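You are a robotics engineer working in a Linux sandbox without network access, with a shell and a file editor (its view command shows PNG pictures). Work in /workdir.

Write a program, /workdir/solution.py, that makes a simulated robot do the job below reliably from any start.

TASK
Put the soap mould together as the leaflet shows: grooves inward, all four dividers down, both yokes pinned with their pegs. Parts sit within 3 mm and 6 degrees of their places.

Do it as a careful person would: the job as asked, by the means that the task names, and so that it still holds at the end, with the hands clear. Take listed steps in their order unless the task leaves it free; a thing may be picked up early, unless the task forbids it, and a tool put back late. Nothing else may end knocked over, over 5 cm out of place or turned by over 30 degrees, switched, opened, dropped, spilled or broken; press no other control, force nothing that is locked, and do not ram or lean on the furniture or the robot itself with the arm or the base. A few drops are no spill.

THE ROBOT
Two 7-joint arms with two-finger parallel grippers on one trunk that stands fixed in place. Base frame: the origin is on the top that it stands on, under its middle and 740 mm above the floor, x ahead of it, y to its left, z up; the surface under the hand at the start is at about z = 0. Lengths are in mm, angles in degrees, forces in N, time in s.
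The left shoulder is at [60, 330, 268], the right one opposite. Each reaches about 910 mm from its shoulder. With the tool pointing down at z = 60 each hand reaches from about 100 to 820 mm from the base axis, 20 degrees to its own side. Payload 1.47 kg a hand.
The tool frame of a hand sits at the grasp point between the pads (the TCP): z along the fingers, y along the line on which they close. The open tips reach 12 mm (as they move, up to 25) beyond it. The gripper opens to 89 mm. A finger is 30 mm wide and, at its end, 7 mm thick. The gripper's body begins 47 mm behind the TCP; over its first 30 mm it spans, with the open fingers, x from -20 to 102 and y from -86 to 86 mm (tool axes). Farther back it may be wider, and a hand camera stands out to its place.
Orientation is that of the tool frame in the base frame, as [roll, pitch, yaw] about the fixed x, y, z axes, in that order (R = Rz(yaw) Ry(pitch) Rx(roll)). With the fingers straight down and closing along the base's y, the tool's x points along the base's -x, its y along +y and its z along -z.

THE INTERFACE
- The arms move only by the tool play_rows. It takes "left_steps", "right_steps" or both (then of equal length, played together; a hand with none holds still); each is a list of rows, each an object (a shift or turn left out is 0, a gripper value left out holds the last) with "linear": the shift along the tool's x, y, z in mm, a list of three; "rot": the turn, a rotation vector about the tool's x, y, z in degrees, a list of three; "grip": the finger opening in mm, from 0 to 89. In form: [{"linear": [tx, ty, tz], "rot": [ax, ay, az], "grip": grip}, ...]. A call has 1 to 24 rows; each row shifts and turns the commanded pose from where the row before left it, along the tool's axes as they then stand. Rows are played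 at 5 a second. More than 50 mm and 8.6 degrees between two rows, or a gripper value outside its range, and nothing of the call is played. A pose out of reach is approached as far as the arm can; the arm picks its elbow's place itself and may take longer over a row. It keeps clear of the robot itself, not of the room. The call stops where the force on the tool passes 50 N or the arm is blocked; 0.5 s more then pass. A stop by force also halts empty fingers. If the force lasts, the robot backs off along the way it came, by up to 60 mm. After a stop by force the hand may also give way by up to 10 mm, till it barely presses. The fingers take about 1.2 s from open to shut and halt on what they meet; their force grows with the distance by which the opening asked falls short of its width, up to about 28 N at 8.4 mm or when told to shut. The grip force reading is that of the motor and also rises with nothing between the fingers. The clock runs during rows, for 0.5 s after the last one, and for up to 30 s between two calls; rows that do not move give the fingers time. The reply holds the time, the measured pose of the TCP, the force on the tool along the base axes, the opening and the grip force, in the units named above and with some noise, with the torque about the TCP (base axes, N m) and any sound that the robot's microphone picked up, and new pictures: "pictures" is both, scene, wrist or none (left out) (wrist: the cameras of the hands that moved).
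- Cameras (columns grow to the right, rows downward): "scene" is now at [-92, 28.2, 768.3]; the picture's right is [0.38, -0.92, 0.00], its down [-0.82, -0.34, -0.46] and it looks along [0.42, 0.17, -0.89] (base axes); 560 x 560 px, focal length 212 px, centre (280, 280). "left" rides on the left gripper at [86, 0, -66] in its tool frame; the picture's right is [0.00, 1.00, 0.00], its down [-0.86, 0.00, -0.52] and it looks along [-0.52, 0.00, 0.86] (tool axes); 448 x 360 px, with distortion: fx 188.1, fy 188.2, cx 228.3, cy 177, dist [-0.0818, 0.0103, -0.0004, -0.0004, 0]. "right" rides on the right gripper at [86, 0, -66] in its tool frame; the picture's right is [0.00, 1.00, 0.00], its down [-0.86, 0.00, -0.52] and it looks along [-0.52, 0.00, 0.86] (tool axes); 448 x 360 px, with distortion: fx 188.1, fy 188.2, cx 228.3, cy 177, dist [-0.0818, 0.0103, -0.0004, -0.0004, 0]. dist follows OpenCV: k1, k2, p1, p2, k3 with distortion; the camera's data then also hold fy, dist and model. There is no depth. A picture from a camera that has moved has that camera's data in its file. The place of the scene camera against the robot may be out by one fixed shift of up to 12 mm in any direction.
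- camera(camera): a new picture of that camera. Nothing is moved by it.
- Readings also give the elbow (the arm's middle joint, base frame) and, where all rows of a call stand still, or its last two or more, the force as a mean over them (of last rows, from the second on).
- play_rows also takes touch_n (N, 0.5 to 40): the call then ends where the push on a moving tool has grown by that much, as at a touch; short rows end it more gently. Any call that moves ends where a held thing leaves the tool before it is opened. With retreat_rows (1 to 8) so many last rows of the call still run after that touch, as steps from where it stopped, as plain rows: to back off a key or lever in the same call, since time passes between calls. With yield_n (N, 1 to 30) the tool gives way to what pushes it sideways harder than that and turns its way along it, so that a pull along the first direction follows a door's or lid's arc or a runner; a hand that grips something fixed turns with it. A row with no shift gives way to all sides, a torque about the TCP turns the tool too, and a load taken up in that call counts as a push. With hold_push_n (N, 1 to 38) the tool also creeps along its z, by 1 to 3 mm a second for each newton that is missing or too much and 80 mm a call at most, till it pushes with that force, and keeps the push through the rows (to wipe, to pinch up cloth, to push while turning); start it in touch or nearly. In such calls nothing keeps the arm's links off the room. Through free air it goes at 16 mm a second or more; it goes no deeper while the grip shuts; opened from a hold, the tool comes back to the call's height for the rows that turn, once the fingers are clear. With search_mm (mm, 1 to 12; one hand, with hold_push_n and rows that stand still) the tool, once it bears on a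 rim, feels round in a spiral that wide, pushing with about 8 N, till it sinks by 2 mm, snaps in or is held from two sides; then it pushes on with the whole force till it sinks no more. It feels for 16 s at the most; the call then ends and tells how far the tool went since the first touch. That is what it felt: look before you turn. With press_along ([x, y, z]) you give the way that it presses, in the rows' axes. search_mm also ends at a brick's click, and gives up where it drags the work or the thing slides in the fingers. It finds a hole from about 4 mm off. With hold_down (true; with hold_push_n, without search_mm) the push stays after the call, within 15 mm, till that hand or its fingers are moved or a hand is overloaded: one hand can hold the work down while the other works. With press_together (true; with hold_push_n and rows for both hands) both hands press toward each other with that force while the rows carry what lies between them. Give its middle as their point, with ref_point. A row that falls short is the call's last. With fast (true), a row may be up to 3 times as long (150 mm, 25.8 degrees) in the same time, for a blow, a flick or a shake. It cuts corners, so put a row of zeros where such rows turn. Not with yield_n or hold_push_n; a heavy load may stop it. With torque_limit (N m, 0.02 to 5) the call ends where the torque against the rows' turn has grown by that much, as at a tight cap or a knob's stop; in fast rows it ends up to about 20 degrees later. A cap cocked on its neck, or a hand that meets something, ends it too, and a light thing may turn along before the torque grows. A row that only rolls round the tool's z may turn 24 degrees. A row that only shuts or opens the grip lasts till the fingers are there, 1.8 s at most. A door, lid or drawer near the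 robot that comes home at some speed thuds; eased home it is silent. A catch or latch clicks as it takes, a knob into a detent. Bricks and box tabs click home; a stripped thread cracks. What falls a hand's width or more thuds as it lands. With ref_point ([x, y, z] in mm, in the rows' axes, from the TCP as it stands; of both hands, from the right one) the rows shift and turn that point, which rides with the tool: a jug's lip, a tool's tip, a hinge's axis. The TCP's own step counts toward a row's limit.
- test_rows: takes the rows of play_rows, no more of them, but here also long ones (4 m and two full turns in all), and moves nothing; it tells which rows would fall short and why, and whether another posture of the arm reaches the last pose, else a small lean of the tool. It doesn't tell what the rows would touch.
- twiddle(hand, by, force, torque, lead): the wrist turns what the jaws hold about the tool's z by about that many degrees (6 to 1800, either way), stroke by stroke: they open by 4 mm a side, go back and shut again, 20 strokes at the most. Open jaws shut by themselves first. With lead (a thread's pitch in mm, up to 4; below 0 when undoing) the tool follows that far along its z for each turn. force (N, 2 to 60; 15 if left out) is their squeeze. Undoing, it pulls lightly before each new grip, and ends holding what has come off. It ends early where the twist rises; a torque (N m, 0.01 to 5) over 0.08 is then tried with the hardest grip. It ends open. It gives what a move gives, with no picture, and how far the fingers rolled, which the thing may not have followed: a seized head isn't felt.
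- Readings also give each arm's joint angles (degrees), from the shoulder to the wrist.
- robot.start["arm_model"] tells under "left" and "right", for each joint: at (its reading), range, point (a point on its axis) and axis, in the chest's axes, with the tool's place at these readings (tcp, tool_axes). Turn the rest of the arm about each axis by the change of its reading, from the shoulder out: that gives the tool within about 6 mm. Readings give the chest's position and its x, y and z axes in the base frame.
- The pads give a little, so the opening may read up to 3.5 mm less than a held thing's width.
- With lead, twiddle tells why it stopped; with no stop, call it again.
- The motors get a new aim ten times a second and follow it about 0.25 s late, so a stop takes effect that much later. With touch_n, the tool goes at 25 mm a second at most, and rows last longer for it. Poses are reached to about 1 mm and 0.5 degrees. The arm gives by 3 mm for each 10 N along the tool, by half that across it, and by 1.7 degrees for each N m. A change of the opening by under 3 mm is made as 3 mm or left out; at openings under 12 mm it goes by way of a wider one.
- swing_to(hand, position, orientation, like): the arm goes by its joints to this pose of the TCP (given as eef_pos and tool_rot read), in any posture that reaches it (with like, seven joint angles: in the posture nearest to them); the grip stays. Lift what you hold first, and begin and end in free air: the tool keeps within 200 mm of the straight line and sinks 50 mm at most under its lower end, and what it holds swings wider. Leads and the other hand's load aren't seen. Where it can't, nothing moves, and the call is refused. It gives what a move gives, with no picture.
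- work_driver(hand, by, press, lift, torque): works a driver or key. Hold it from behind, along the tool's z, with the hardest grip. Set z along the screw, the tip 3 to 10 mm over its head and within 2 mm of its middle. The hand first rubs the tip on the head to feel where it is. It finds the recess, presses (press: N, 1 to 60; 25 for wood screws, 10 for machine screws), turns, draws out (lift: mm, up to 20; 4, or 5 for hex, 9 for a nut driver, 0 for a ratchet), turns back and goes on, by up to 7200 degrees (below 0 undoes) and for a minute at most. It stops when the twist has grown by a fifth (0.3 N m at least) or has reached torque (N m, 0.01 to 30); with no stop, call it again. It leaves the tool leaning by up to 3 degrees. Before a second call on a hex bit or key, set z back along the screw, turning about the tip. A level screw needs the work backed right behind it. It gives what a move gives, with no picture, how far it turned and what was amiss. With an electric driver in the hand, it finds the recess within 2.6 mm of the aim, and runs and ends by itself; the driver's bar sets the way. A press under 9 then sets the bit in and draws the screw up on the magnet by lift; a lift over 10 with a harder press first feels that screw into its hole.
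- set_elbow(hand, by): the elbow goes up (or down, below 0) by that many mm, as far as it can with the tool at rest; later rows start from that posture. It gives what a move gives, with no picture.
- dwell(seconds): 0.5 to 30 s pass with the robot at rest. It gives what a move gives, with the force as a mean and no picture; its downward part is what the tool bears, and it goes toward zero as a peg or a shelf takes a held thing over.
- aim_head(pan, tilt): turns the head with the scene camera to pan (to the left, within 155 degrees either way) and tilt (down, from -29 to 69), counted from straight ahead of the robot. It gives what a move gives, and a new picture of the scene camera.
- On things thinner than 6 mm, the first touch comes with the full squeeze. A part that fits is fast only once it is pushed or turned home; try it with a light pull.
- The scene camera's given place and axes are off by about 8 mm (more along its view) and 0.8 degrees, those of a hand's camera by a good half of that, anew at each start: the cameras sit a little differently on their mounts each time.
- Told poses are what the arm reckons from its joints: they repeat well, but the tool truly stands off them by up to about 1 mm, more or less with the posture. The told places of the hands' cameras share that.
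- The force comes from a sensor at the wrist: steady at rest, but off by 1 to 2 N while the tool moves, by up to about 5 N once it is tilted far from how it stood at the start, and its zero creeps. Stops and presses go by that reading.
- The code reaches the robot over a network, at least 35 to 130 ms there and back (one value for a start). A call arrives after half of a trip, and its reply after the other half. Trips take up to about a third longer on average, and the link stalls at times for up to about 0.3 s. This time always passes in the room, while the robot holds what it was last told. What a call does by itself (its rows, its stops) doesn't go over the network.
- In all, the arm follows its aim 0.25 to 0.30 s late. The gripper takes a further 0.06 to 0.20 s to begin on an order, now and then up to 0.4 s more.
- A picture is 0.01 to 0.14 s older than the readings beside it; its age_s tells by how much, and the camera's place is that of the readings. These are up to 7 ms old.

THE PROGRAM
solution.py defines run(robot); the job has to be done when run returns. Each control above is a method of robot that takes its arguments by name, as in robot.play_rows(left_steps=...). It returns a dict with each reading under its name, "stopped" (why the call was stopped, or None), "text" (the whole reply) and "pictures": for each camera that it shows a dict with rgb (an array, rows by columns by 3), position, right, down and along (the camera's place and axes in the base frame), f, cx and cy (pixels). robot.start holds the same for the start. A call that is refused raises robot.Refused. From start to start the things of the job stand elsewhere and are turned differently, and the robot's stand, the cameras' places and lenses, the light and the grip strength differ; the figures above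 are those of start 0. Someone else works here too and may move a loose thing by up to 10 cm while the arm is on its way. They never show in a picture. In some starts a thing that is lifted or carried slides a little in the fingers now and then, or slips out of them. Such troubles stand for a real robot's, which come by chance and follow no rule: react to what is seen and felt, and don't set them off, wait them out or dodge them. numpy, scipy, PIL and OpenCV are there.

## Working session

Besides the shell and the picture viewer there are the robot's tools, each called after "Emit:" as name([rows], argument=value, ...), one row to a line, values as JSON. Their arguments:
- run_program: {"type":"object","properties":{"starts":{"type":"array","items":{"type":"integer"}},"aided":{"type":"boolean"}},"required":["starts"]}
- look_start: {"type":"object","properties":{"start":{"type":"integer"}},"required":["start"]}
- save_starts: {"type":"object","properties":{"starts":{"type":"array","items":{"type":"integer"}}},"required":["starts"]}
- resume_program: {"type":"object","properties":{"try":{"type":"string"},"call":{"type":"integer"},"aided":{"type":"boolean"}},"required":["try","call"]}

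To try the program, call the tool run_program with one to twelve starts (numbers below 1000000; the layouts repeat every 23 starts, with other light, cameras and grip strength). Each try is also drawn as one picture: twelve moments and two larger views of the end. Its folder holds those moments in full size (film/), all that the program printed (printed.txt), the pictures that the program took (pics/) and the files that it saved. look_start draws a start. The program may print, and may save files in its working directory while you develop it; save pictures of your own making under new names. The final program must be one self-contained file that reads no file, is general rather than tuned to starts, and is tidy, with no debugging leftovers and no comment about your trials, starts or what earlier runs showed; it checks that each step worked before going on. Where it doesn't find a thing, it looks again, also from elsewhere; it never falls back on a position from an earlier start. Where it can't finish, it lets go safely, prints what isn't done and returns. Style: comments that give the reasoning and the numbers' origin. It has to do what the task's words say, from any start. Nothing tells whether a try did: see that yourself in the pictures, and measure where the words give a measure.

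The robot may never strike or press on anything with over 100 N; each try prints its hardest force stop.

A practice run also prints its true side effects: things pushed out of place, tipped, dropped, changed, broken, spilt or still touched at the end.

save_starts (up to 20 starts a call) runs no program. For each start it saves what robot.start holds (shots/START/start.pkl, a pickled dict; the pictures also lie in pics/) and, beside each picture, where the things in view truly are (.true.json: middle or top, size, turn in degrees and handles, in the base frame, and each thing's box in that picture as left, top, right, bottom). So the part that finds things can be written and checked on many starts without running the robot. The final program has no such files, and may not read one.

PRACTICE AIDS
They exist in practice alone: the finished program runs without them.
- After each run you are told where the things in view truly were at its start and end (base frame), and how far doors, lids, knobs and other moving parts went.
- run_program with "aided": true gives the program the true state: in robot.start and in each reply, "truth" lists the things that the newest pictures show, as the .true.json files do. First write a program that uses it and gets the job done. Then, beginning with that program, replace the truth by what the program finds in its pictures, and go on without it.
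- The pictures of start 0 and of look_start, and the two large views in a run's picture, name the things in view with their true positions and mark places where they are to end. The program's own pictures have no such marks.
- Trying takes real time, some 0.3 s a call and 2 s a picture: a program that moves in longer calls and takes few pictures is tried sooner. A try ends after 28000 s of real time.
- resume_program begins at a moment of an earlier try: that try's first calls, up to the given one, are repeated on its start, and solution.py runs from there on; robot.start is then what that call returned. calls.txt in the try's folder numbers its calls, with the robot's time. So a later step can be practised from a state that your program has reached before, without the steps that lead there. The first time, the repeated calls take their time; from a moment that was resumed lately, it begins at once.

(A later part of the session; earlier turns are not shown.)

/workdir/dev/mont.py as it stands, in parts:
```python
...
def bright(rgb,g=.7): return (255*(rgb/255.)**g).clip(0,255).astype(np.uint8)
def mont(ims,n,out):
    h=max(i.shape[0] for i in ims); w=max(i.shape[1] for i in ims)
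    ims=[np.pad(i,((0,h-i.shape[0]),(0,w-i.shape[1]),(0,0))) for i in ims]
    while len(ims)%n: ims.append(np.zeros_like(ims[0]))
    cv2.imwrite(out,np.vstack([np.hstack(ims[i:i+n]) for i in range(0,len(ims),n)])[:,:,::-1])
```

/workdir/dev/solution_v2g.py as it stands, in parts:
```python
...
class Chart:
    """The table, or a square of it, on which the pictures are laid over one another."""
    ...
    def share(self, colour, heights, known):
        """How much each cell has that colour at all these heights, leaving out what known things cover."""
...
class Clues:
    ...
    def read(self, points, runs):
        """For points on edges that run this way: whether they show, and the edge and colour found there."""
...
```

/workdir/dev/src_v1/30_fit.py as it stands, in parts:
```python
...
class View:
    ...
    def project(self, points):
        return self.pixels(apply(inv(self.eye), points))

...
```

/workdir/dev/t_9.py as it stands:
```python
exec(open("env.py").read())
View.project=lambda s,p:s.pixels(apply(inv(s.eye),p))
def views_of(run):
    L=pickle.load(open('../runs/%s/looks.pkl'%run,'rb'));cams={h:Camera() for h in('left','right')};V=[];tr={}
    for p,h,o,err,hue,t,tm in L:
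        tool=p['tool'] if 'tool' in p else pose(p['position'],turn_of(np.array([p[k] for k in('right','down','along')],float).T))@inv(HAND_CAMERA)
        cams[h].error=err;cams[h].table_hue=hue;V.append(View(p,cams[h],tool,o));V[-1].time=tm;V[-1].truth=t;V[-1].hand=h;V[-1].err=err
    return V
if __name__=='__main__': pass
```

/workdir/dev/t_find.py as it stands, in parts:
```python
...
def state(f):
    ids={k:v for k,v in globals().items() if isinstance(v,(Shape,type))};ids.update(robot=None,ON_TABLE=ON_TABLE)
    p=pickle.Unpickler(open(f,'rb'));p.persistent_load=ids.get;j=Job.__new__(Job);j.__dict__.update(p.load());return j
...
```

View /workdir/runs/053_start12/film.png

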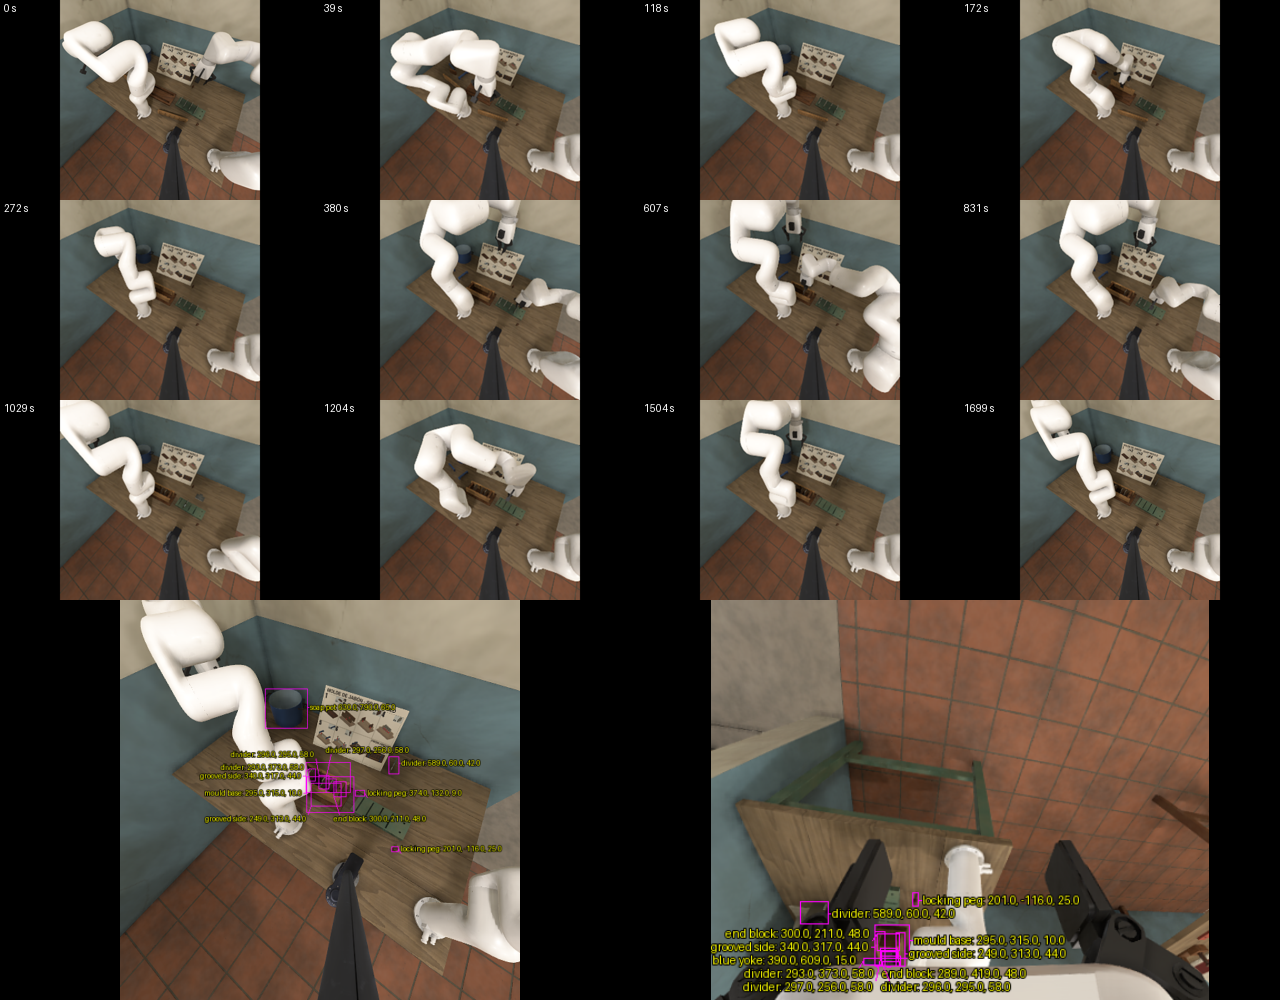

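```bash
cd /workdir; cat src/50_bench.py; cat dev/t_rec.py dev/lib.py
```

```text
# ---------------------------------------------------------------- getting about
CARRY_HEIGHT = 215.0    # of the TCP: a held part then clears the finished mould, 110 high, by 25 mm
SURVEY_HEIGHT = 340.0   # clear of the leaflet, and low enough for a peg to cover several pixels
CLOSE_HEIGHT = 240.0    # for a closer look, with the finger tips still well over the mould
LEEWAY = np.array([40, 35, 0, 35, 15, 25, 60])   # how far a detour may take each joint
HOVER = 70.0            # the TCP over its grasp for a close look: the thing is then mid-picture


def connect(start, end, limits, free):
    """A way between two postures, in straight pieces that are all `free` (two random trees that meet)."""
    if free(start, end):
        return [start, end]
    low = np.maximum(np.minimum(start, end) - LEEWAY, limits[:, 0] + 3)
    high = np.minimum(np.maximum(start, end) + LEEWAY, limits[:, 1] - 3)
    trees = [[start]], [[end]]                  # each node is the way to it from its tree's root
    for turn in range(600):
        goal, tips = CHANCE.uniform(low, high), {}
        for side in (turn % 2, 1 - turn % 2):
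            tip = min(trees[side], key=lambda way: norm(way[-1] - goal))
            for joints in np.linspace(tip[-1], goal, int(norm(goal - tip[-1]) / 15) + 2)[1:]:
                if not free(tip[-1], joints):
                    break
                tip = tip + [joints]
                trees[side].append(tip)
            tips[side], goal = tip, tip[-1]
        if norm(tips[0][-1] - tips[1][-1]) < 1e-6:
            way, rest = [start], tips[0][1:] + tips[1][-2::-1]
            while rest:
                skip = next((k for k in range(len(rest) - 1, 0, -1) if free(way[-1], rest[k])), 0)
                way, rest = way + [rest[skip]], rest[skip + 1:]
            return way
    return None


class Bench:
    """What is known of the table, and safe ways for the arms over it."""

    def __init__(self, robot):
        readings = dict(robot.start)
        self.arms = [Arm(robot, name, readings) for name in ('left', 'right')]
        self.bodies, self.furniture, self.room = [], [], None
        self.strains = {}                       # those worked out for the plan in hand

    def other(self, arm):
        return self.arms[arm is self.arms[0]]

    @property
    def resting(self):
        """All the things that are not in a hand."""
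        return [b for b in self.furniture + self.bodies if not b.held]

    def gaps(self, arm, joints, opening, load=None, without=None, berths=None):
        """How near a posture comes to the table, other arm, walls, posts, own arm and each thing.

        The other arm counts as standing in the best of the given berths, or else as it stands.
        """
        hand, points, radii = self.bulk(arm, joints, opening, load)
        other = self.other(arm)

        def post(xy, radius, height):
            return np.maximum(norm(points[:, :2] - xy) - radius, points[:, 2] - height) - radii

        # The posts' radii hold the margin that the robot itself keeps from them. An arm's upper part
        # stands on its own post, so only hand and wrist count against that.
        gaps = [hand[:, 2], np.max([self.gap_to(other, berth, points, radii) for berth in berths or [other.joints]]),
                self.room.walls - points[:, :2] - radii[:, None], post((0, 0), 40, 800),
                post(other.shoulder[:2], 70, 300), post(arm.shoulder[:2], 70, 300)[:len(hand) + 3],
                cdist(hand, points[-8:]) - radii[-8:]]
        gaps += [b.distance(points) - radii for b in self.resting if b is not without]
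        return np.array([g.min() for g in gaps])

    @staticmethod
    def bulk(arm, joints, opening, load=None):
        """Points on the hand and its load; then these and the limbs together, as balls."""
        tool = arm.chain(joints)[0]
        hand = apply(tool, hand_skin(round(opening)))
        if load:
            hand = np.r_[hand, apply(tool @ load.in_hand, skin(load.shape.bounds))]
        centres, radii = arm.limbs(joints)
        return hand, np.r_[hand, centres], np.r_[np.zeros(len(hand)), radii]

    @staticmethod
    def gap_to(arm, joints, points, radii):
        """From balls to an arm in a posture, with the 15 mm more that the robot keeps from its housing."""
        centres, sizes = arm.limbs(joints)
        sizes[-2:] += 15
        load = apply(arm.load.in_hand, skin(arm.load.shape.bounds, 40)) if arm.load else np.zeros((0, 3))
        hand = apply(arm.chain(joints)[0], [(0, 0, -20), (20, 0, -100), *load])
        centres, sizes = np.r_[centres, hand], np.r_[sizes, 90, 90, np.full(len(load), 20)]
        return (cdist(points, centres) - sizes - radii[:, None]).min()

    def over(self, arm, T, berths, like=None):
        """The posture for a pose lifted to the carrying height; None if there is none.

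        The hand is drawn in if it is then out of reach, or away if it is too near the other arm.
        """
        other = self.other(arm)
        inward, away = arm.shoulder[:2] - T[:2, 3], T[:2, 3] - other.shoulder[:2]
        steps = [inward * share for share in (0, 0.04, 0.08, 0.12, 0.16)]
        steps += [away / norm(away) * length for length in (25, 50, 80)]
        best = -np.inf, None
        for step in steps:
            joints = arm.posture(shift(*step, max(0, CARRY_HEIGHT - T[2, 3])) @ T, like)
            if joints is not None:
                gap = max(self.gap_to(other, berth, *self.bulk(arm, joints, 40)[1:]) for berth in berths)
                if gap > 8:
                    return joints
                best = max(best, (gap, joints), key=lambda b: b[0])
        return best[1]

    def strain(self, arm, T, opening, without=None, rise=HOVER):
        """How awkward it is to come down to a pose; infinite where the hand can't."""
        key = arm, opening, without, rise, (np.round(T, 2) + 0.0).tobytes()
        if key in self.strains:
            return self.strains[key]
        self.strains[key], berths = np.inf, self.other(arm).berths
        total = sum(8 * np.exp(-norm(offset(T, grudge)) / 25) for grudge in arm.grudges)
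        # Close to its own foot the arm is folded to its limit, which may be passed half way down only.
        if arm.posture(above(T, rise / 2)) is None:
            return np.inf
        for z in (0, rise, None):
            joints = self.over(arm, T, berths) if z is None else arm.posture(above(T, z))
            if joints is None:
                return np.inf
            gaps = self.gaps(arm, joints, opening, None, without, berths)
            if gaps.min() < 0 or arm.leeway(joints)[6] < 6:
                return np.inf
            # Last come a nearly straight arm, and one that reaches across close by the mast and the other shoulder.
            if z is not None:
                total += (np.exp(-gaps / 12).sum() + np.exp(-arm.leeway(joints) / 8).sum()
                          + np.exp((40 - joints[3]) / 15) + 3 * ramp(joints[0], 68, 76))
        self.strains[key] = total
        return total

    def route(self, arm, goal, berth):
        """Postures from over the hand to over a goal, with the other arm in that berth; None if there is no way."""
        start, end = self.over(arm, arm.aim, [berth], arm.joints), self.over(arm, goal, [berth])
        if end is None:
            return None
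        start = arm.joints if start is None else start
        gaps = lambda joints: self.gaps(arm, joints, arm.opening, arm.load, berths=[berth])
        # The way passes over all that may stand on the table, but need be no freer than its ends are.
        need = np.minimum(np.minimum(gaps(start), gaps(end)) - 2, [100] + [25] * (len(gaps(end)) - 1))
        between = lambda a, b: np.linspace(a, b, int(np.abs(b - a).max() / 5) + 2)[1:]
        return connect(start, end, arm.limits, lambda a, b: all((gaps(q) >= need).all() for q in between(a, b)))

    def travel(self, arm, goal, later=()):
        """Take the hand to a pose in free air, with the other arm out of its way there and at later poses."""
        other = self.other(arm)
        postures = [arm.posture(T) for T in (goal, *later)] + [self.over(arm, goal, other.berths)]
        bulks = [self.bulk(arm, joints, arm.opening)[1:] for joints in postures if joints is not None]

        def there(berth):
            return np.abs(other.joints - berth).max() < 5

        def room(berth):
            return min(70, *(self.gap_to(other, berth, *bulk) for bulk in bulks))

        def exposed(berth):
            """An arm that holds a part had better wait over the bare table."""
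            return bool(other.load) and self.space(other.chain(berth)[0][None, :2, 3], self.furniture)[0] < 60

        for berth in sorted(other.berths, key=lambda b: 50 * exposed(b) - room(b) - 25 * there(b))[:4] if bulks else ():
            way = room(berth) > -10 and self.route(arm, goal, berth)
            aside = way and not there(berth) and self.route(other, other.chain(berth)[0], arm.joints)
            if aside:
                other.go(aside)
            if way and (aside or there(berth)):
                return arm.go(way, goal)
        log('NOWAY', arm.name, arm.joints, other.joints, postures[0], np.array([room(b) for b in other.berths if bulks]))  #DBG
        raise Trouble(f'the {arm.name} arm has no free way')

    def space(self, xy, things):
        """From points on the table to its edge, the posts, or the nearest of these things."""
        gaps = [np.minimum(xy - self.room.low, self.room.high - xy).min(1), cdist(xy, POSTS).min(1) - 110]
        return np.min(gaps + [b.distance(at_height(xy, 5)) for b in things], 0)

    def map_room(self, views):
        self.room, self.furniture = Room(views), []
        for shape in FURNITURE:
            self.furniture.append(Body(shape, Chart(views, self.room).footing(shape, self.resting), ON_TABLE))
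        self.choose_berths()

    def choose_berths(self):
        """An arm waits upright or leaning away, best as far round to its own side as the wall allows."""
        for arm in self.arms:
            arm.berths = []
            for radius, height, count in ((430, 400, 4), (570, 340, 2)):
                found = []
                for azimuth in arm.side * np.arange(80, -21, -10):
                    at = apply(spin(z=azimuth), (radius, 0, 0)) + (*arm.shoulder[:2], height)
                    joints = arm.posture(upright(at, azimuth + 180))
                    _, points, radii = self.bulk(arm, joints, 89)
                    if (self.room.walls - points[:, :2] - radii[:, None]).min() > 30:
                        found.append(joints)
                arm.berths += found[::3][:count]

    def look_at(self, xy, earlier=(), height=SURVEY_HEIGHT):
        """A picture of a spot on the table, from a side other than those of the earlier views."""
        options = []
        for arm, heading, back in itertools.product(self.arms, range(0, 360, 30), (0.25, 0.6)):
            ahead = apply(spin(z=heading), (1, 0, 0))
            T = upright(np.r_[xy, height] - ahead * back * height, heading)
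            joints = None if arm.load else arm.posture(T)
            if joints is not None and self.gaps(arm, joints, 89, berths=self.other(arm).berths[:1]).min() > 25:
                eye = (T @ HAND_CAMERA)[:3, 3]
                seen = sum(np.exp(-norm(eye - v.eye[:3, 3]) / 150) for v in earlier)
                options.append((seen + back + np.exp(-arm.leeway(joints)[6] / 20), arm, T))
        for _, arm, T in sorted(options, key=lambda o: o[0])[:5]:
            with contextlib.suppress(Trouble):
                self.travel(arm, T)
                if arm.opening < 85:
                    arm.grip(89)
                return [arm.look()]
        return []

    def first_views(self):
        """Four pictures with each hand, from poses that are safe wherever the wall is."""
        views = []
        for arm in self.arms:
            arm.lift(SURVEY_HEIGHT - arm.aim[2, 3], grip=89)
        spots = ((440, 380, 180), (440, 110, 180), (330, 140, 90), (340, 330, -90))
        postures = {arm: [arm.posture(upright((x, arm.side * y, SURVEY_HEIGHT), arm.side * heading))
                          for x, y, heading in spots] for arm in self.arms}
        for arm in self.arms:
            arm.swing(postures[arm][0])
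        for arm in self.arms:
            own = [arm.look()]
            for joints in postures[arm][1:]:
                arm.swing(joints)
                own.append(arm.look())
            first_calibration(own)
            views += own
        return views

    def find(self, body, views, guesses=(), near=None):
        """Find a body in the views, first near a spot if one is given; take more views till it shows."""
        table = [(x, y) for y in np.linspace(self.room.low[1] + 200, self.room.high[1] - 200, 4) for x in (150, 380)]
        for attempt in range(8):
            local = near is not None and attempt < 3
            chart = Chart(views, self.room, near, 200 + body.shape.size[0] / 3) if local else Chart(views, self.room)
            slanting = len(body.shape.rests) > 1 and (local or attempt > 1)
            match = search(chart, body, self.resting, guesses, body.shape.rests, slanting) if views else 0.0
            body.put(right_way(views, body, self.resting, guesses[0] if guesses else body.T), ON_TABLE)
            log('find', body.shape.name, float(match), body.T[:3, 3], yaw_of(body.T), body.T[2, :3], len(views))  #DBG
            # A first look, and a find far from where the thing was lost, have to be more convincing.
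            far = near is not None and norm(body.middle[:2] - near) > 300
            needed = SURE if local and attempt == 0 else (MATCH + SURE) / 2 if far else MATCH
            # A base or holder that has stayed where it was matches poorly if a part on it has fallen over.
            if attempt and local and body.shape in (BASE, HOLDER) and apart(body.shape, body.T, guesses[0]) < 5:
                needed = 0.3
            if match > needed:
                body.lost = False
                return True
            # A poor match is often the right thing half hidden, so that gets a closer look first.
            if match > MATCH / 3 and attempt % 2 == 0:
                guesses, spots, height = [*guesses, body.T], [body.middle[:2]] * 2, CLOSE_HEIGHT
            elif local:
                spots, height = near + corners(box(90, 90, 0))[::2, :2], CLOSE_HEIGHT
            else:
                spots, height = table, SURVEY_HEIGHT
            for xy in spots:
                views += self.look_at(xy, views, height)
        return False
exec(open("t_find.py").read().split("def one")[0])
class Out(Exception): pass
def cases(runs):
    C=[]
    for run in runs:
        txt=open('../runs/%s/log.txt'%run).read().split('\n@')[1:]
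        for a,b in zip(txt,txt[1:]):
            if os.environ.get('ONLY','')+' has slipped' in a: C.append((run,float(b.split()[0])))
    return C
def one(c):
    run,t=c;j=state('../runs/%s/s%06.1f.pkl'%c);V=[v for v in views_of(run) if v.time>t+.1][:4];V0=list(V)
    for v in V: v.camera=[a for a in j.arms if a.name==v.hand][0].camera
    j.bodies=[b for b in j.bodies if b.shape];globals()['CHANCE']=np.random.default_rng(int(os.environ.get('SEED',0)))
    b=[b for b in j.bodies if b.lost][0];M=[];t0=time.time()
    def look_at(*a):
        if not V: raise Out
        return [V.pop(0)]
    j.look_at=look_at;globals()['log']=lambda *a:a[0]=='find' and M.append(a[2])
    try: j.recover(b)
    except (Out,Trouble): pass
    T=[x for v in V0 for x in v.truth if SH.get(x['name']) is b.shape and all(norm(o.middle-x['centre'])>9 for o in j.resting if o is not b)]
    tr=min(T,key=lambda x:norm(x['centre']-b.middle)) if T else None
    s='%s %.0f %s %.2f err %s tilt %.0f/%s %.0fs'%(run[2:],t,b.shape.name,M[0],tr and round(norm(tr['centre']-b.middle)),np.degrees(np.arccos(b.world()[2,2].clip(-1,1))),tr and tr['tilt'],time.time()-t0)
    if PLAN and M[0]>MATCH:
        t0=time.time();b.lost=False;j.strains.clear();st=j.pick([b],lambda p:seating_grasps(p.shape)+lifting_grasps(p,j.resting),np.inf);s+=' plan %.0f %.0fs'%(st.cost,time.time()-t0)
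    return s
_one=one
def one(c):
    try: return _one(c)
    except Exception as e: return '%s %s EXC %r 0 0 0 0 0 0'%(*c,e)
PLAN=os.environ.get('PLAN')
if __name__=='__main__':
  from multiprocessing import Pool
  cv2.setNumThreads(0)
  C=[(a.split(':')[0],float(a.split(':')[1])) for a in sys.argv[1:] if ':' in a]+cases([a for a in sys.argv[1:] if ':' not in a])
  for s in Pool(2).imap(one,C): print(s,flush=True)
exec(open("plan.py").read().split("\ndef one")[0])
log=lambda *a:None
from multiprocessing import Pool
cv2.setNumThreads(0)
```

```bash
cd /workdir; cat src/20_shapes.py; sed -n 1,130p src/30_fit.py
```

```text
class Shape:
    """A part as boxes less cut-outs, with the edges that a camera can see on it.

    Its origin is the middle of its underside, x runs along it and y through its thickness.
    `falls` are the turns that bring it onto the other faces on which it can come to rest.
    """

    def __init__(self, name, colour, solids, cuts=(), rings=(), rods=(), falls=()):
        self.name, self.colour, self.rods = name, colour, rods
        self.bounds = np.array([np.min(solids, (0, 1)), np.max(solids, (0, 1))])
        self.size = self.bounds[1] - self.bounds[0]
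        grid = [np.unique(np.array([*solids, *cuts])[:, :, k]) for k in range(3)]
        mids = np.stack(np.meshgrid(*[(g[1:] + g[:-1]) / 2 for g in grid], indexing='ij'), -1)
        full = np.zeros(mids.shape[:3], bool)
        for blocks, value in ((solids, True), (cuts, False)):
            for b in blocks:
                full[((mids > b[0]) & (mids < b[1])).all(-1)] = value
        self.boxes = self._merge_cells(grid, full)
        self.hull = np.array(solids)
        outer = corners(self.bounds) * (np.sqrt(2), np.sqrt(2), 1) if rods else corners(self.bounds)
        self.rests = [shift(z=-apply(T, outer)[:, 2].min()) @ T for T in (np.eye(4), *falls)]
        edges = [] if rods else self._find_edges(grid, full)
        for x, y, z, radius in rings:
            a = np.linspace(0, 2 * np.pi, 13)
            # The chords' middles, where they are sampled, lie on the circle.
            r = radius / np.cos(a[1] / 2)
            rim = np.c_[x + r * np.cos(a), y + r * np.sin(a), np.full(len(a), z)]
            edges += list(zip(rim[:-1], rim[1:]))
        self.edges = np.array(edges)

    @staticmethod
    def _merge_cells(grid, full):
        left, boxes = full.copy(), []
        while left.any():
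            lo = np.argwhere(left)[0]
            hi = lo + 1
            for k in (2, 1, 0):
                while hi[k] < full.shape[k]:
                    hi[k] += 1
                    if not full[tuple(map(slice, lo, hi))].all():
                        hi[k] -= 1
                        break
            left[tuple(map(slice, lo, hi))] = False
            boxes.append([[g[i] for g, i in zip(grid, end)] for end in (lo, hi)])
        return np.array(boxes)

    @staticmethod
    def _find_edges(grid, full):
        """A grid line is an edge where one or three of the four cells round it are filled."""
        edges = []
        for k in range(3):
            a, b = (k + 1) % 3, (k + 2) % 3
            f = np.pad(full.transpose(k, a, b), 1).astype(int)
            odd = (f[:, 1:, 1:] + f[:, :-1, 1:] + f[:, 1:, :-1] + f[:, :-1, :-1]) % 2
            for i, j in np.argwhere(odd.any(0)):
                for run in np.flatnonzero(np.diff(odd[:, i, j])).reshape(-1, 2):
                    ends = np.zeros((2, 3))
                    ends[:, k], ends[:, a], ends[:, b] = grid[k][run], grid[a][i], grid[b][j]
                    edges.append(ends)
        return edges

    def edges_from(self, eye):
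        """The edges, with the outlines of the round pieces as they show from a point."""
        edges = list(self.edges)
        for radius, z0, z1 in self.rods:
            a = np.arctan2(eye[1], eye[0])
            half = np.arccos(radius / max(norm(eye[:2]), radius))
            for b in (a - half, a + half):
                edges.append([[radius * np.cos(b), radius * np.sin(b), z] for z in (z0, z1)])
        return np.array(edges)

    def distance(self, points):
        return box_distance(points, self.hull)


class Leaflet(Shape):
    """A wedge whose face leans back by 28 degrees. Steps inside it stand for what it hides."""
    yaws = range(-30, 31)                       # it faces the robot

    def __init__(self):
        steps = [box((0.53 * z - 96, 96 - 0.2 * z), 210, (0, z)) for z in range(1, 266, 33)]
        super().__init__('leaflet', 'other', steps)

    def distance(self, points):
        face = (0.53 * points[:, 2] - points[:, 0] - 96.5) / np.hypot(1, 0.53)
        return np.maximum(face, box_distance(points, self.bounds[None])) - FURNITURE_MARGIN


class Pot(Shape):
    """A round pot with two wire handles that stand out along the table."""
    yaws = (0,)

    def __init__(self):
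        super().__init__('pot', 'other', [box(x, y, (0, 130)) for x, y in ((87, 37), (67, 67), (37, 87))])

    def distance(self, points):
        handles = box_distance(points, box(55, 141, (85, 125))[None])
        return np.minimum(handles, np.maximum(norm(points[:, :2]) - 95, points[:, 2] - 130)) - FURNITURE_MARGIN


FURNITURE = Leaflet(), Pot()
FURNITURE_MARGIN = 4.0                          # these two are placed less finely than the parts

# ---------------------------------------------------------------- the kit
# Sizes come from fitting these shapes to close-up pictures; the play is 0.5 to 1 mm a side.
POCKET_Y, POCKET_FLOOR, BASE_TOP, RIM = 45.5, 11.0, 20.0, 77.0
END_X, DIVIDER_X = (-104.2, 104.2), (-58.5, -19.5, 19.5, 58.5)
HOLDER_X, HOLDER_FLOOR = (-105, -55, -5, 45), 4.0
YOKE_LEGS, PEG_SHANK = 16.0, 30.0

BASE = Shape('mould base', 'red', [box(150, 72, (0, BASE_TOP))],
             [box(130.5, (y - 8.5, y + 8.5), (POCKET_FLOOR, BASE_TOP)) for y in (-POCKET_Y, POCKET_Y)])
# The grooves face -y, and end where the side goes into its pocket.
SIDE = Shape('grooved side', 'ochre', [box(130, 8, (0, 66))],
             [box((x - half, x + half), (-8, -2.9), (BASE_TOP - POCKET_FLOOR, 66))
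              for places, half in ((END_X, 9.75), (DIVIDER_X, 3.25)) for x in places],
             falls=[spin(x=90), spin(x=-90), spin(x=180)])
END = Shape('end block', 'red', [box(41.5, 9, (0, 56.5))], rings=[(0, 0, 56.5, 4.4)],
            falls=[spin(x=90), spin(y=90), spin(x=180)])
DIVIDER = Shape('divider', 'steel', [box(41.6, 2.5, (0, 56)), box(15.7, 2.5, (56, 76))],
                falls=[spin(x=90), spin(y=90)])
YOKE = Shape('yoke', 'blue', [box(68, 10, (0, 30))], [box(54, 10, (0, YOKE_LEGS))], rings=[(0, 0, 30, 4.4)],
             falls=[spin(x=90), spin(x=180)])
# A round piece hides at least as much as the square box that fits inside it.
PEG = Shape('peg', 'red', [box(2.3, 2.3, (0, PEG_SHANK)), box(6.3, 6.3, (PEG_SHANK, 49))],
            rings=[(0, 0, PEG_SHANK, 9), (0, 0, 45.7, 9)], rods=[(3.3, 2, PEG_SHANK), (9, PEG_SHANK, 45.7)],
            falls=[spin(x=90), spin(x=180)])
HOLDER = Shape('divider holder', 'green', [box(130, 50, (0, 18))],
               [box((x - 3.25, x + 3.25), 42.5, (HOLDER_FLOOR, 18)) for x in HOLDER_X],
               rings=[(105, y, 18, 4.6) for y in (-25, 25)])


# ---------------------------------------------------------------- pictures
class Camera:
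    """What has been learnt about how a camera truly sits on its mount."""

    def __init__(self):
        self.error = np.zeros(6)                # shift and turn, in the camera's own axes
        self.table_hue = np.zeros(2)


class View:
    """A picture, the pose it was taken from, and the hand in it."""

    def __init__(self, picture, camera, tool, opening):
        self.camera, self.tool, self.opening = camera, tool, opening
        self.rgb = picture['rgb'].astype(np.float32)
        self.focal = np.array([picture['f'], picture['fy']])
        self.centre = np.array([picture['cx'], picture['cy']]) - 0.5   # told from the pixels' corner
        self.dist = picture['dist']
        self.slack = np.zeros(6)                # how far the arm stood off its told pose

    @property
    def eye(self):
        error = self.camera.error + self.slack
        return self.tool @ HAND_CAMERA @ pose(error[:3], error[3:])

    @property
    def true_tool(self):
        return self.eye @ inv(HAND_CAMERA @ pose(self.camera.error[:3], self.camera.error[3:]))

    def as_told(self, T):
        """What the arm's readings would be with the tool truly at a pose near this one."""
        return self.tool @ inv(self.true_tool) @ T

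    def pixels(self, q):
        """Where points, given in the camera's axes, show in the picture."""
        k1, k2, p1, p2 = self.dist[:4]
        depth = np.maximum(q[..., 2], 1e-3)
        x, y = np.clip(q[..., 0] / depth, -4, 4), np.clip(q[..., 1] / depth, -4, 4)
        r2 = x * x + y * y
        d = 1 + k1 * r2 + k2 * r2 * r2
        u = x * d + 2 * p1 * x * y + p2 * (r2 + 2 * x * x)
        v = y * d + 2 * p2 * x * y + p1 * (r2 + 2 * y * y)
        return np.stack([u, v], -1) * self.focal + self.centre

    def inside(self, uv, margin=3):
        h, w = self.rgb.shape[:2]
        return ((uv > margin) & (uv < (w - 1 - margin, h - 1 - margin))).all(-1)

    def shows(self, points):
        """The points' pixels, and which of them are in the picture and not behind the hand."""
        q = apply(inv(self.eye), points)
        uv = self.pixels(q)
        ok = self.inside(uv) & (q[..., 2] > 15)
        return uv, ok & (sample(self.hand_mask, uv) == 0)

    def outline(self, T, boxes, grow):
        """The pixels that the boxes cover."""
        mask = np.zeros(self.rgb.shape[:2], np.uint8)
        blend = np.linspace(0, 1, 7)[:, None, None, None]
        for b in boxes:
            q = apply(inv(self.eye) @ T, corners(b))
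            q = (q[:, None] * blend + q * (1 - blend)).reshape(-1, 3)
            q = q[q[:, 2] > 0.4 * norm(q[:, :2])]
            if len(q) > 2:
                cv2.fillConvexPoly(mask, cv2.convexHull(np.rint(self.pixels(q)).astype(np.int32)), 255)
        return cv2.dilate(mask, np.ones((2 * grow + 1, 2 * grow + 1), np.uint8))

    def hand_mask(self):
        return self.outline(self.tool, gripper_boxes(self.opening), 4)

    def hue(self):
        """Red against green and green against blue, which shade leaves much the same."""
        log = np.log(cv2.GaussianBlur(self.rgb, (0, 0), 1.0) + 3)
        return log[..., :2] - log[..., 1:]

    def colours(self):
        """How much each pixel looks like each material, judged against the table's hue."""
        a, b = np.moveaxis(self.hue - self.camera.table_hue, -1, 0).astype(np.float32)
        # Shade and gloss draw each wood out into a slanting band of hues; the limits run between the bands.
        red = ramp(a - 0.42 * b, 0.05, 0.10)
        table = ramp(np.abs(a - 0.3 * b), 0.06, 0.03) * ramp(np.abs(b - 0.05), 0.2, 0.13)
        return {'red': red,
                'ochre': ramp(a - 0.27 * b, 0.025, 0.055) * ramp(b, 0.0, 0.07) * (1 - red),
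                'green': ramp(-a, 0.10, 0.18) * ramp(b - a, 0.0, 0.08),
                'steel': 0.4 + 0.6 * ramp(-a, 0.03, 0.08),   # grey, or whatever it mirrors
                'blue': ramp(-b, 0.36, 0.48),
                'table': table, 'other': 1 - table}

    def blockers(self):
        fat = gripper_boxes(self.opening) + np.array([[-1.2], [1.2]])
        return [(self.tool, fat)]


def ramp(value, zero, one):
    return np.clip((value - zero) / (one - zero), 0, 1)


def sample(image, uv):
    flat = uv.reshape(-1, 2).astype(np.float32)
    count = len(flat)
    flat = np.pad(flat, ((0, 1024 - count % 1024), (0, 0))).reshape(-1, 1024, 2)
    out = cv2.remap(image, flat, None, cv2.INTER_LINEAR, borderMode=cv2.BORDER_REPLICATE)
    return out.reshape(-1, *image.shape[2:])[:count].reshape(*uv.shape[:-1], *image.shape[2:])


def hidden(eye, points, blockers):
    """Which points lie behind one of the boxes, as seen from the eye."""
    out = np.zeros(len(points), bool)
    for T, boxes in blockers:
        back = inv(T)
        start = apply(back, eye)
        ray = (apply(back, points) - start)[:, None] + 1e-9
        # The boxes are shrunk a little so that they do not hide their own edges.
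        t0, t1 = (boxes[:, 0] + 0.05 - start) / ray, (boxes[:, 1] - 0.05 - start) / ray
        enter, leave = np.minimum(t0, t1).max(-1), np.maximum(t0, t1).min(-1)
        out |= ((enter < leave) & (enter < 1) & (enter > 0)).any(-1)
    return out


# ---------------------------------------------------------------- fitting shapes to pictures
class Body:
    """A thing with a pose: on the table (no parent), on another body, or in a hand.

    In a hand, its parent is its pose in the tool frame when the fingers shut.
    """
```

```bash
cd /workdir/dev; cat t_find.py | head -40; cat last.py; cat zoom.py; ls ../runs/053_start12 | head -40
```

```text
exec(open("t_9.py").read().split("if __name__")[0])
class J: pass
_G=Grasp
class Grasp(_G):
    def __new__(c,*a): return _G.__new__(c,*(a if len(a)==5 else (*a[:3],a[2]+18,a[3])))
def state(f):
    ids={k:v for k,v in globals().items() if isinstance(v,(Shape,type))};ids.update(robot=None,ON_TABLE=ON_TABLE)
    p=pickle.Unpickler(open(f,'rb'));p.persistent_load=ids.get;j=Job.__new__(Job);j.__dict__.update(p.load());return j
def one(a):
    run,f=a;j=state(f);V=views_of(run);shape,was,n,k=j.dropped;V=V[n-k:n]
    b=Body(shape,was,ON_TABLE);B=j.bodies+[b];t=time.time();ch=Chart(V,j.room,was[:2,3],260)
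    m=search(ch,b,B,[],True);fl=turn_hole_up(V,b);T=b.T;t1=time.time()-t;t=time.time();out=[]
    c=apply(T,shape.bounds.mean(0));tr=min((x for x in V[0].truth+V[1].truth if SH.get(x['name']) is shape),key=lambda x:norm(x['centre']-c))
    im=draw(V[0],trace(V[0],[b],B,2),2)
    for P in tumbles(V,shape,j.bodies,was[:2,3],60):
        b.put(P,FALLEN);mm=settle(V,b,B);out.append('%.2f/%.0f'%(mm,norm(apply(b.T,shape.bounds.mean(0))-tr['centre'])))
    print(run[4:],shape.name,'%.2f'%m,c-tr['centre'],'up',T[2,:3],tr['tilt'],fl,'%.0fs'%t1,'| part.',*out,'%.0fs'%(time.time()-t),flush=True)
    uv=np.clip(V[0].project(c)*2,150,(746,570)).astype(int)
    return im[uv[1]-150:uv[1]+150,uv[0]-150:uv[0]+150]
if __name__=='__main__':
  from multiprocessing import Pool
  cv2.setNumThreads(0)
  mont(Pool(2).map(one,[(r,f) for r in sys.argv[1:] for f in sorted(glob.glob('../runs/%s/s*.pkl'%r))],1),6,'a.png')
# last.py RUN t0 n [x y z]: montage of n looks from time t0 on, cropped round a point
exec(open("t_9.py").read().split("if __name__")[0])
ims=[]
for a in sys.argv[1:]:
    run,t0,n,*xyz=a.split(':');V=[v for v in views_of(run) if v.time>=float(t0)][:int(n)]
    for v in V:
        im=cv2.resize(bright(v.rgb),None,fx=2,fy=2,interpolation=cv2.INTER_CUBIC)
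        uv=np.clip(v.project(np.array(xyz,float))*2,150,(746,570)).astype(int)
        ims.append(im[uv[1]-150:uv[1]+150,uv[0]-150:uv[0]+150])
mont(ims,4,'a.png')
# zoom.py RUN name:x:y ...   (crops of 120 px round x,y in the original picture)
import sys
from PIL import Image,ImageDraw
A=sys.argv[2:];c=min(4,len(A));S=330;W=Image.new('RGB',(S*c,S*((len(A)+c-1)//c)))
for i,a in enumerate(A):
    n,x,y=a.split(':');x=int(x);y=int(y)
    im=Image.open(f'/workdir/runs/{sys.argv[1]}/pics/{n}.png').convert('RGB').point(lambda v:int(255*(v/255)**0.7)).crop((x-65,y-65,x+65,y+65)).resize((S,S),Image.BICUBIC)
    ImageDraw.Draw(im).text((3,3),n,fill='yellow');W.paste(im,(S*(i%c),S*(i//c)))
W.save('/workdir/dev/pm.png')
calls.txt
film
film.png
log.txt
looks.pkl
pics
printed.txt
s1208.0.pkl
solution.py
```

```bash
cd /workdir/dev; cat > t_stray.py <<'E'
exec(open("t_find.py").read().split("def one")[0])
run=sys.argv[1];t=float(sys.argv[2]);at=np.array(sys.argv[3:6],float)
j=state('../runs/%s/s%06.1f.pkl'%(run,t));V=[v for v in views_of(run) if v.time>t+.1]
for v in V: v.camera=[a for a in j.arms if a.name==v.hand][0].camera
ims=[]
for v in V[:20]:
    im=cv2.resize(bright(v.rgb),None,fx=2,fy=2,interpolation=cv2.INTER_CUBIC)
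    uv=np.clip(v.project(at)*2,110,(786,610)).astype(int)
    ims.append(im[uv[1]-110:uv[1]+110,uv[0]-110:uv[0]+110])
mont(ims,5,'a.png')
known=[b for b in j.resting if not b.lost]
out=[]
for n in (4,10,20):
  ch=Chart(V[:n],j.room)
  row=[]
  for h in ([2],[40]):
    s=ch.share('other',h,known)
    row.append((255*s.clip(0,1)).astype(np.uint8)[::-1,::-1])
  out.append(np.hstack(row))
cv2.imwrite('b.png',np.vstack(out))
E
OMP_NUM_THREADS=1 python t_stray.py 053_start12 1208.0 589 60 42
```

```text
Traceback (most recent call last):
  File "/workdir/dev/t_stray.py", line 17, in <module>
    s=ch.share('other',h,known)
  File "/workdir/src/35_find.py", line 88, in share
    covered |= view.outline(body.world(view), body.shape.boxes, 2)
                                              ^^^^^^^^^^^^^^^^
AttributeError: 'NoneType' object has no attribute 'boxes'
```

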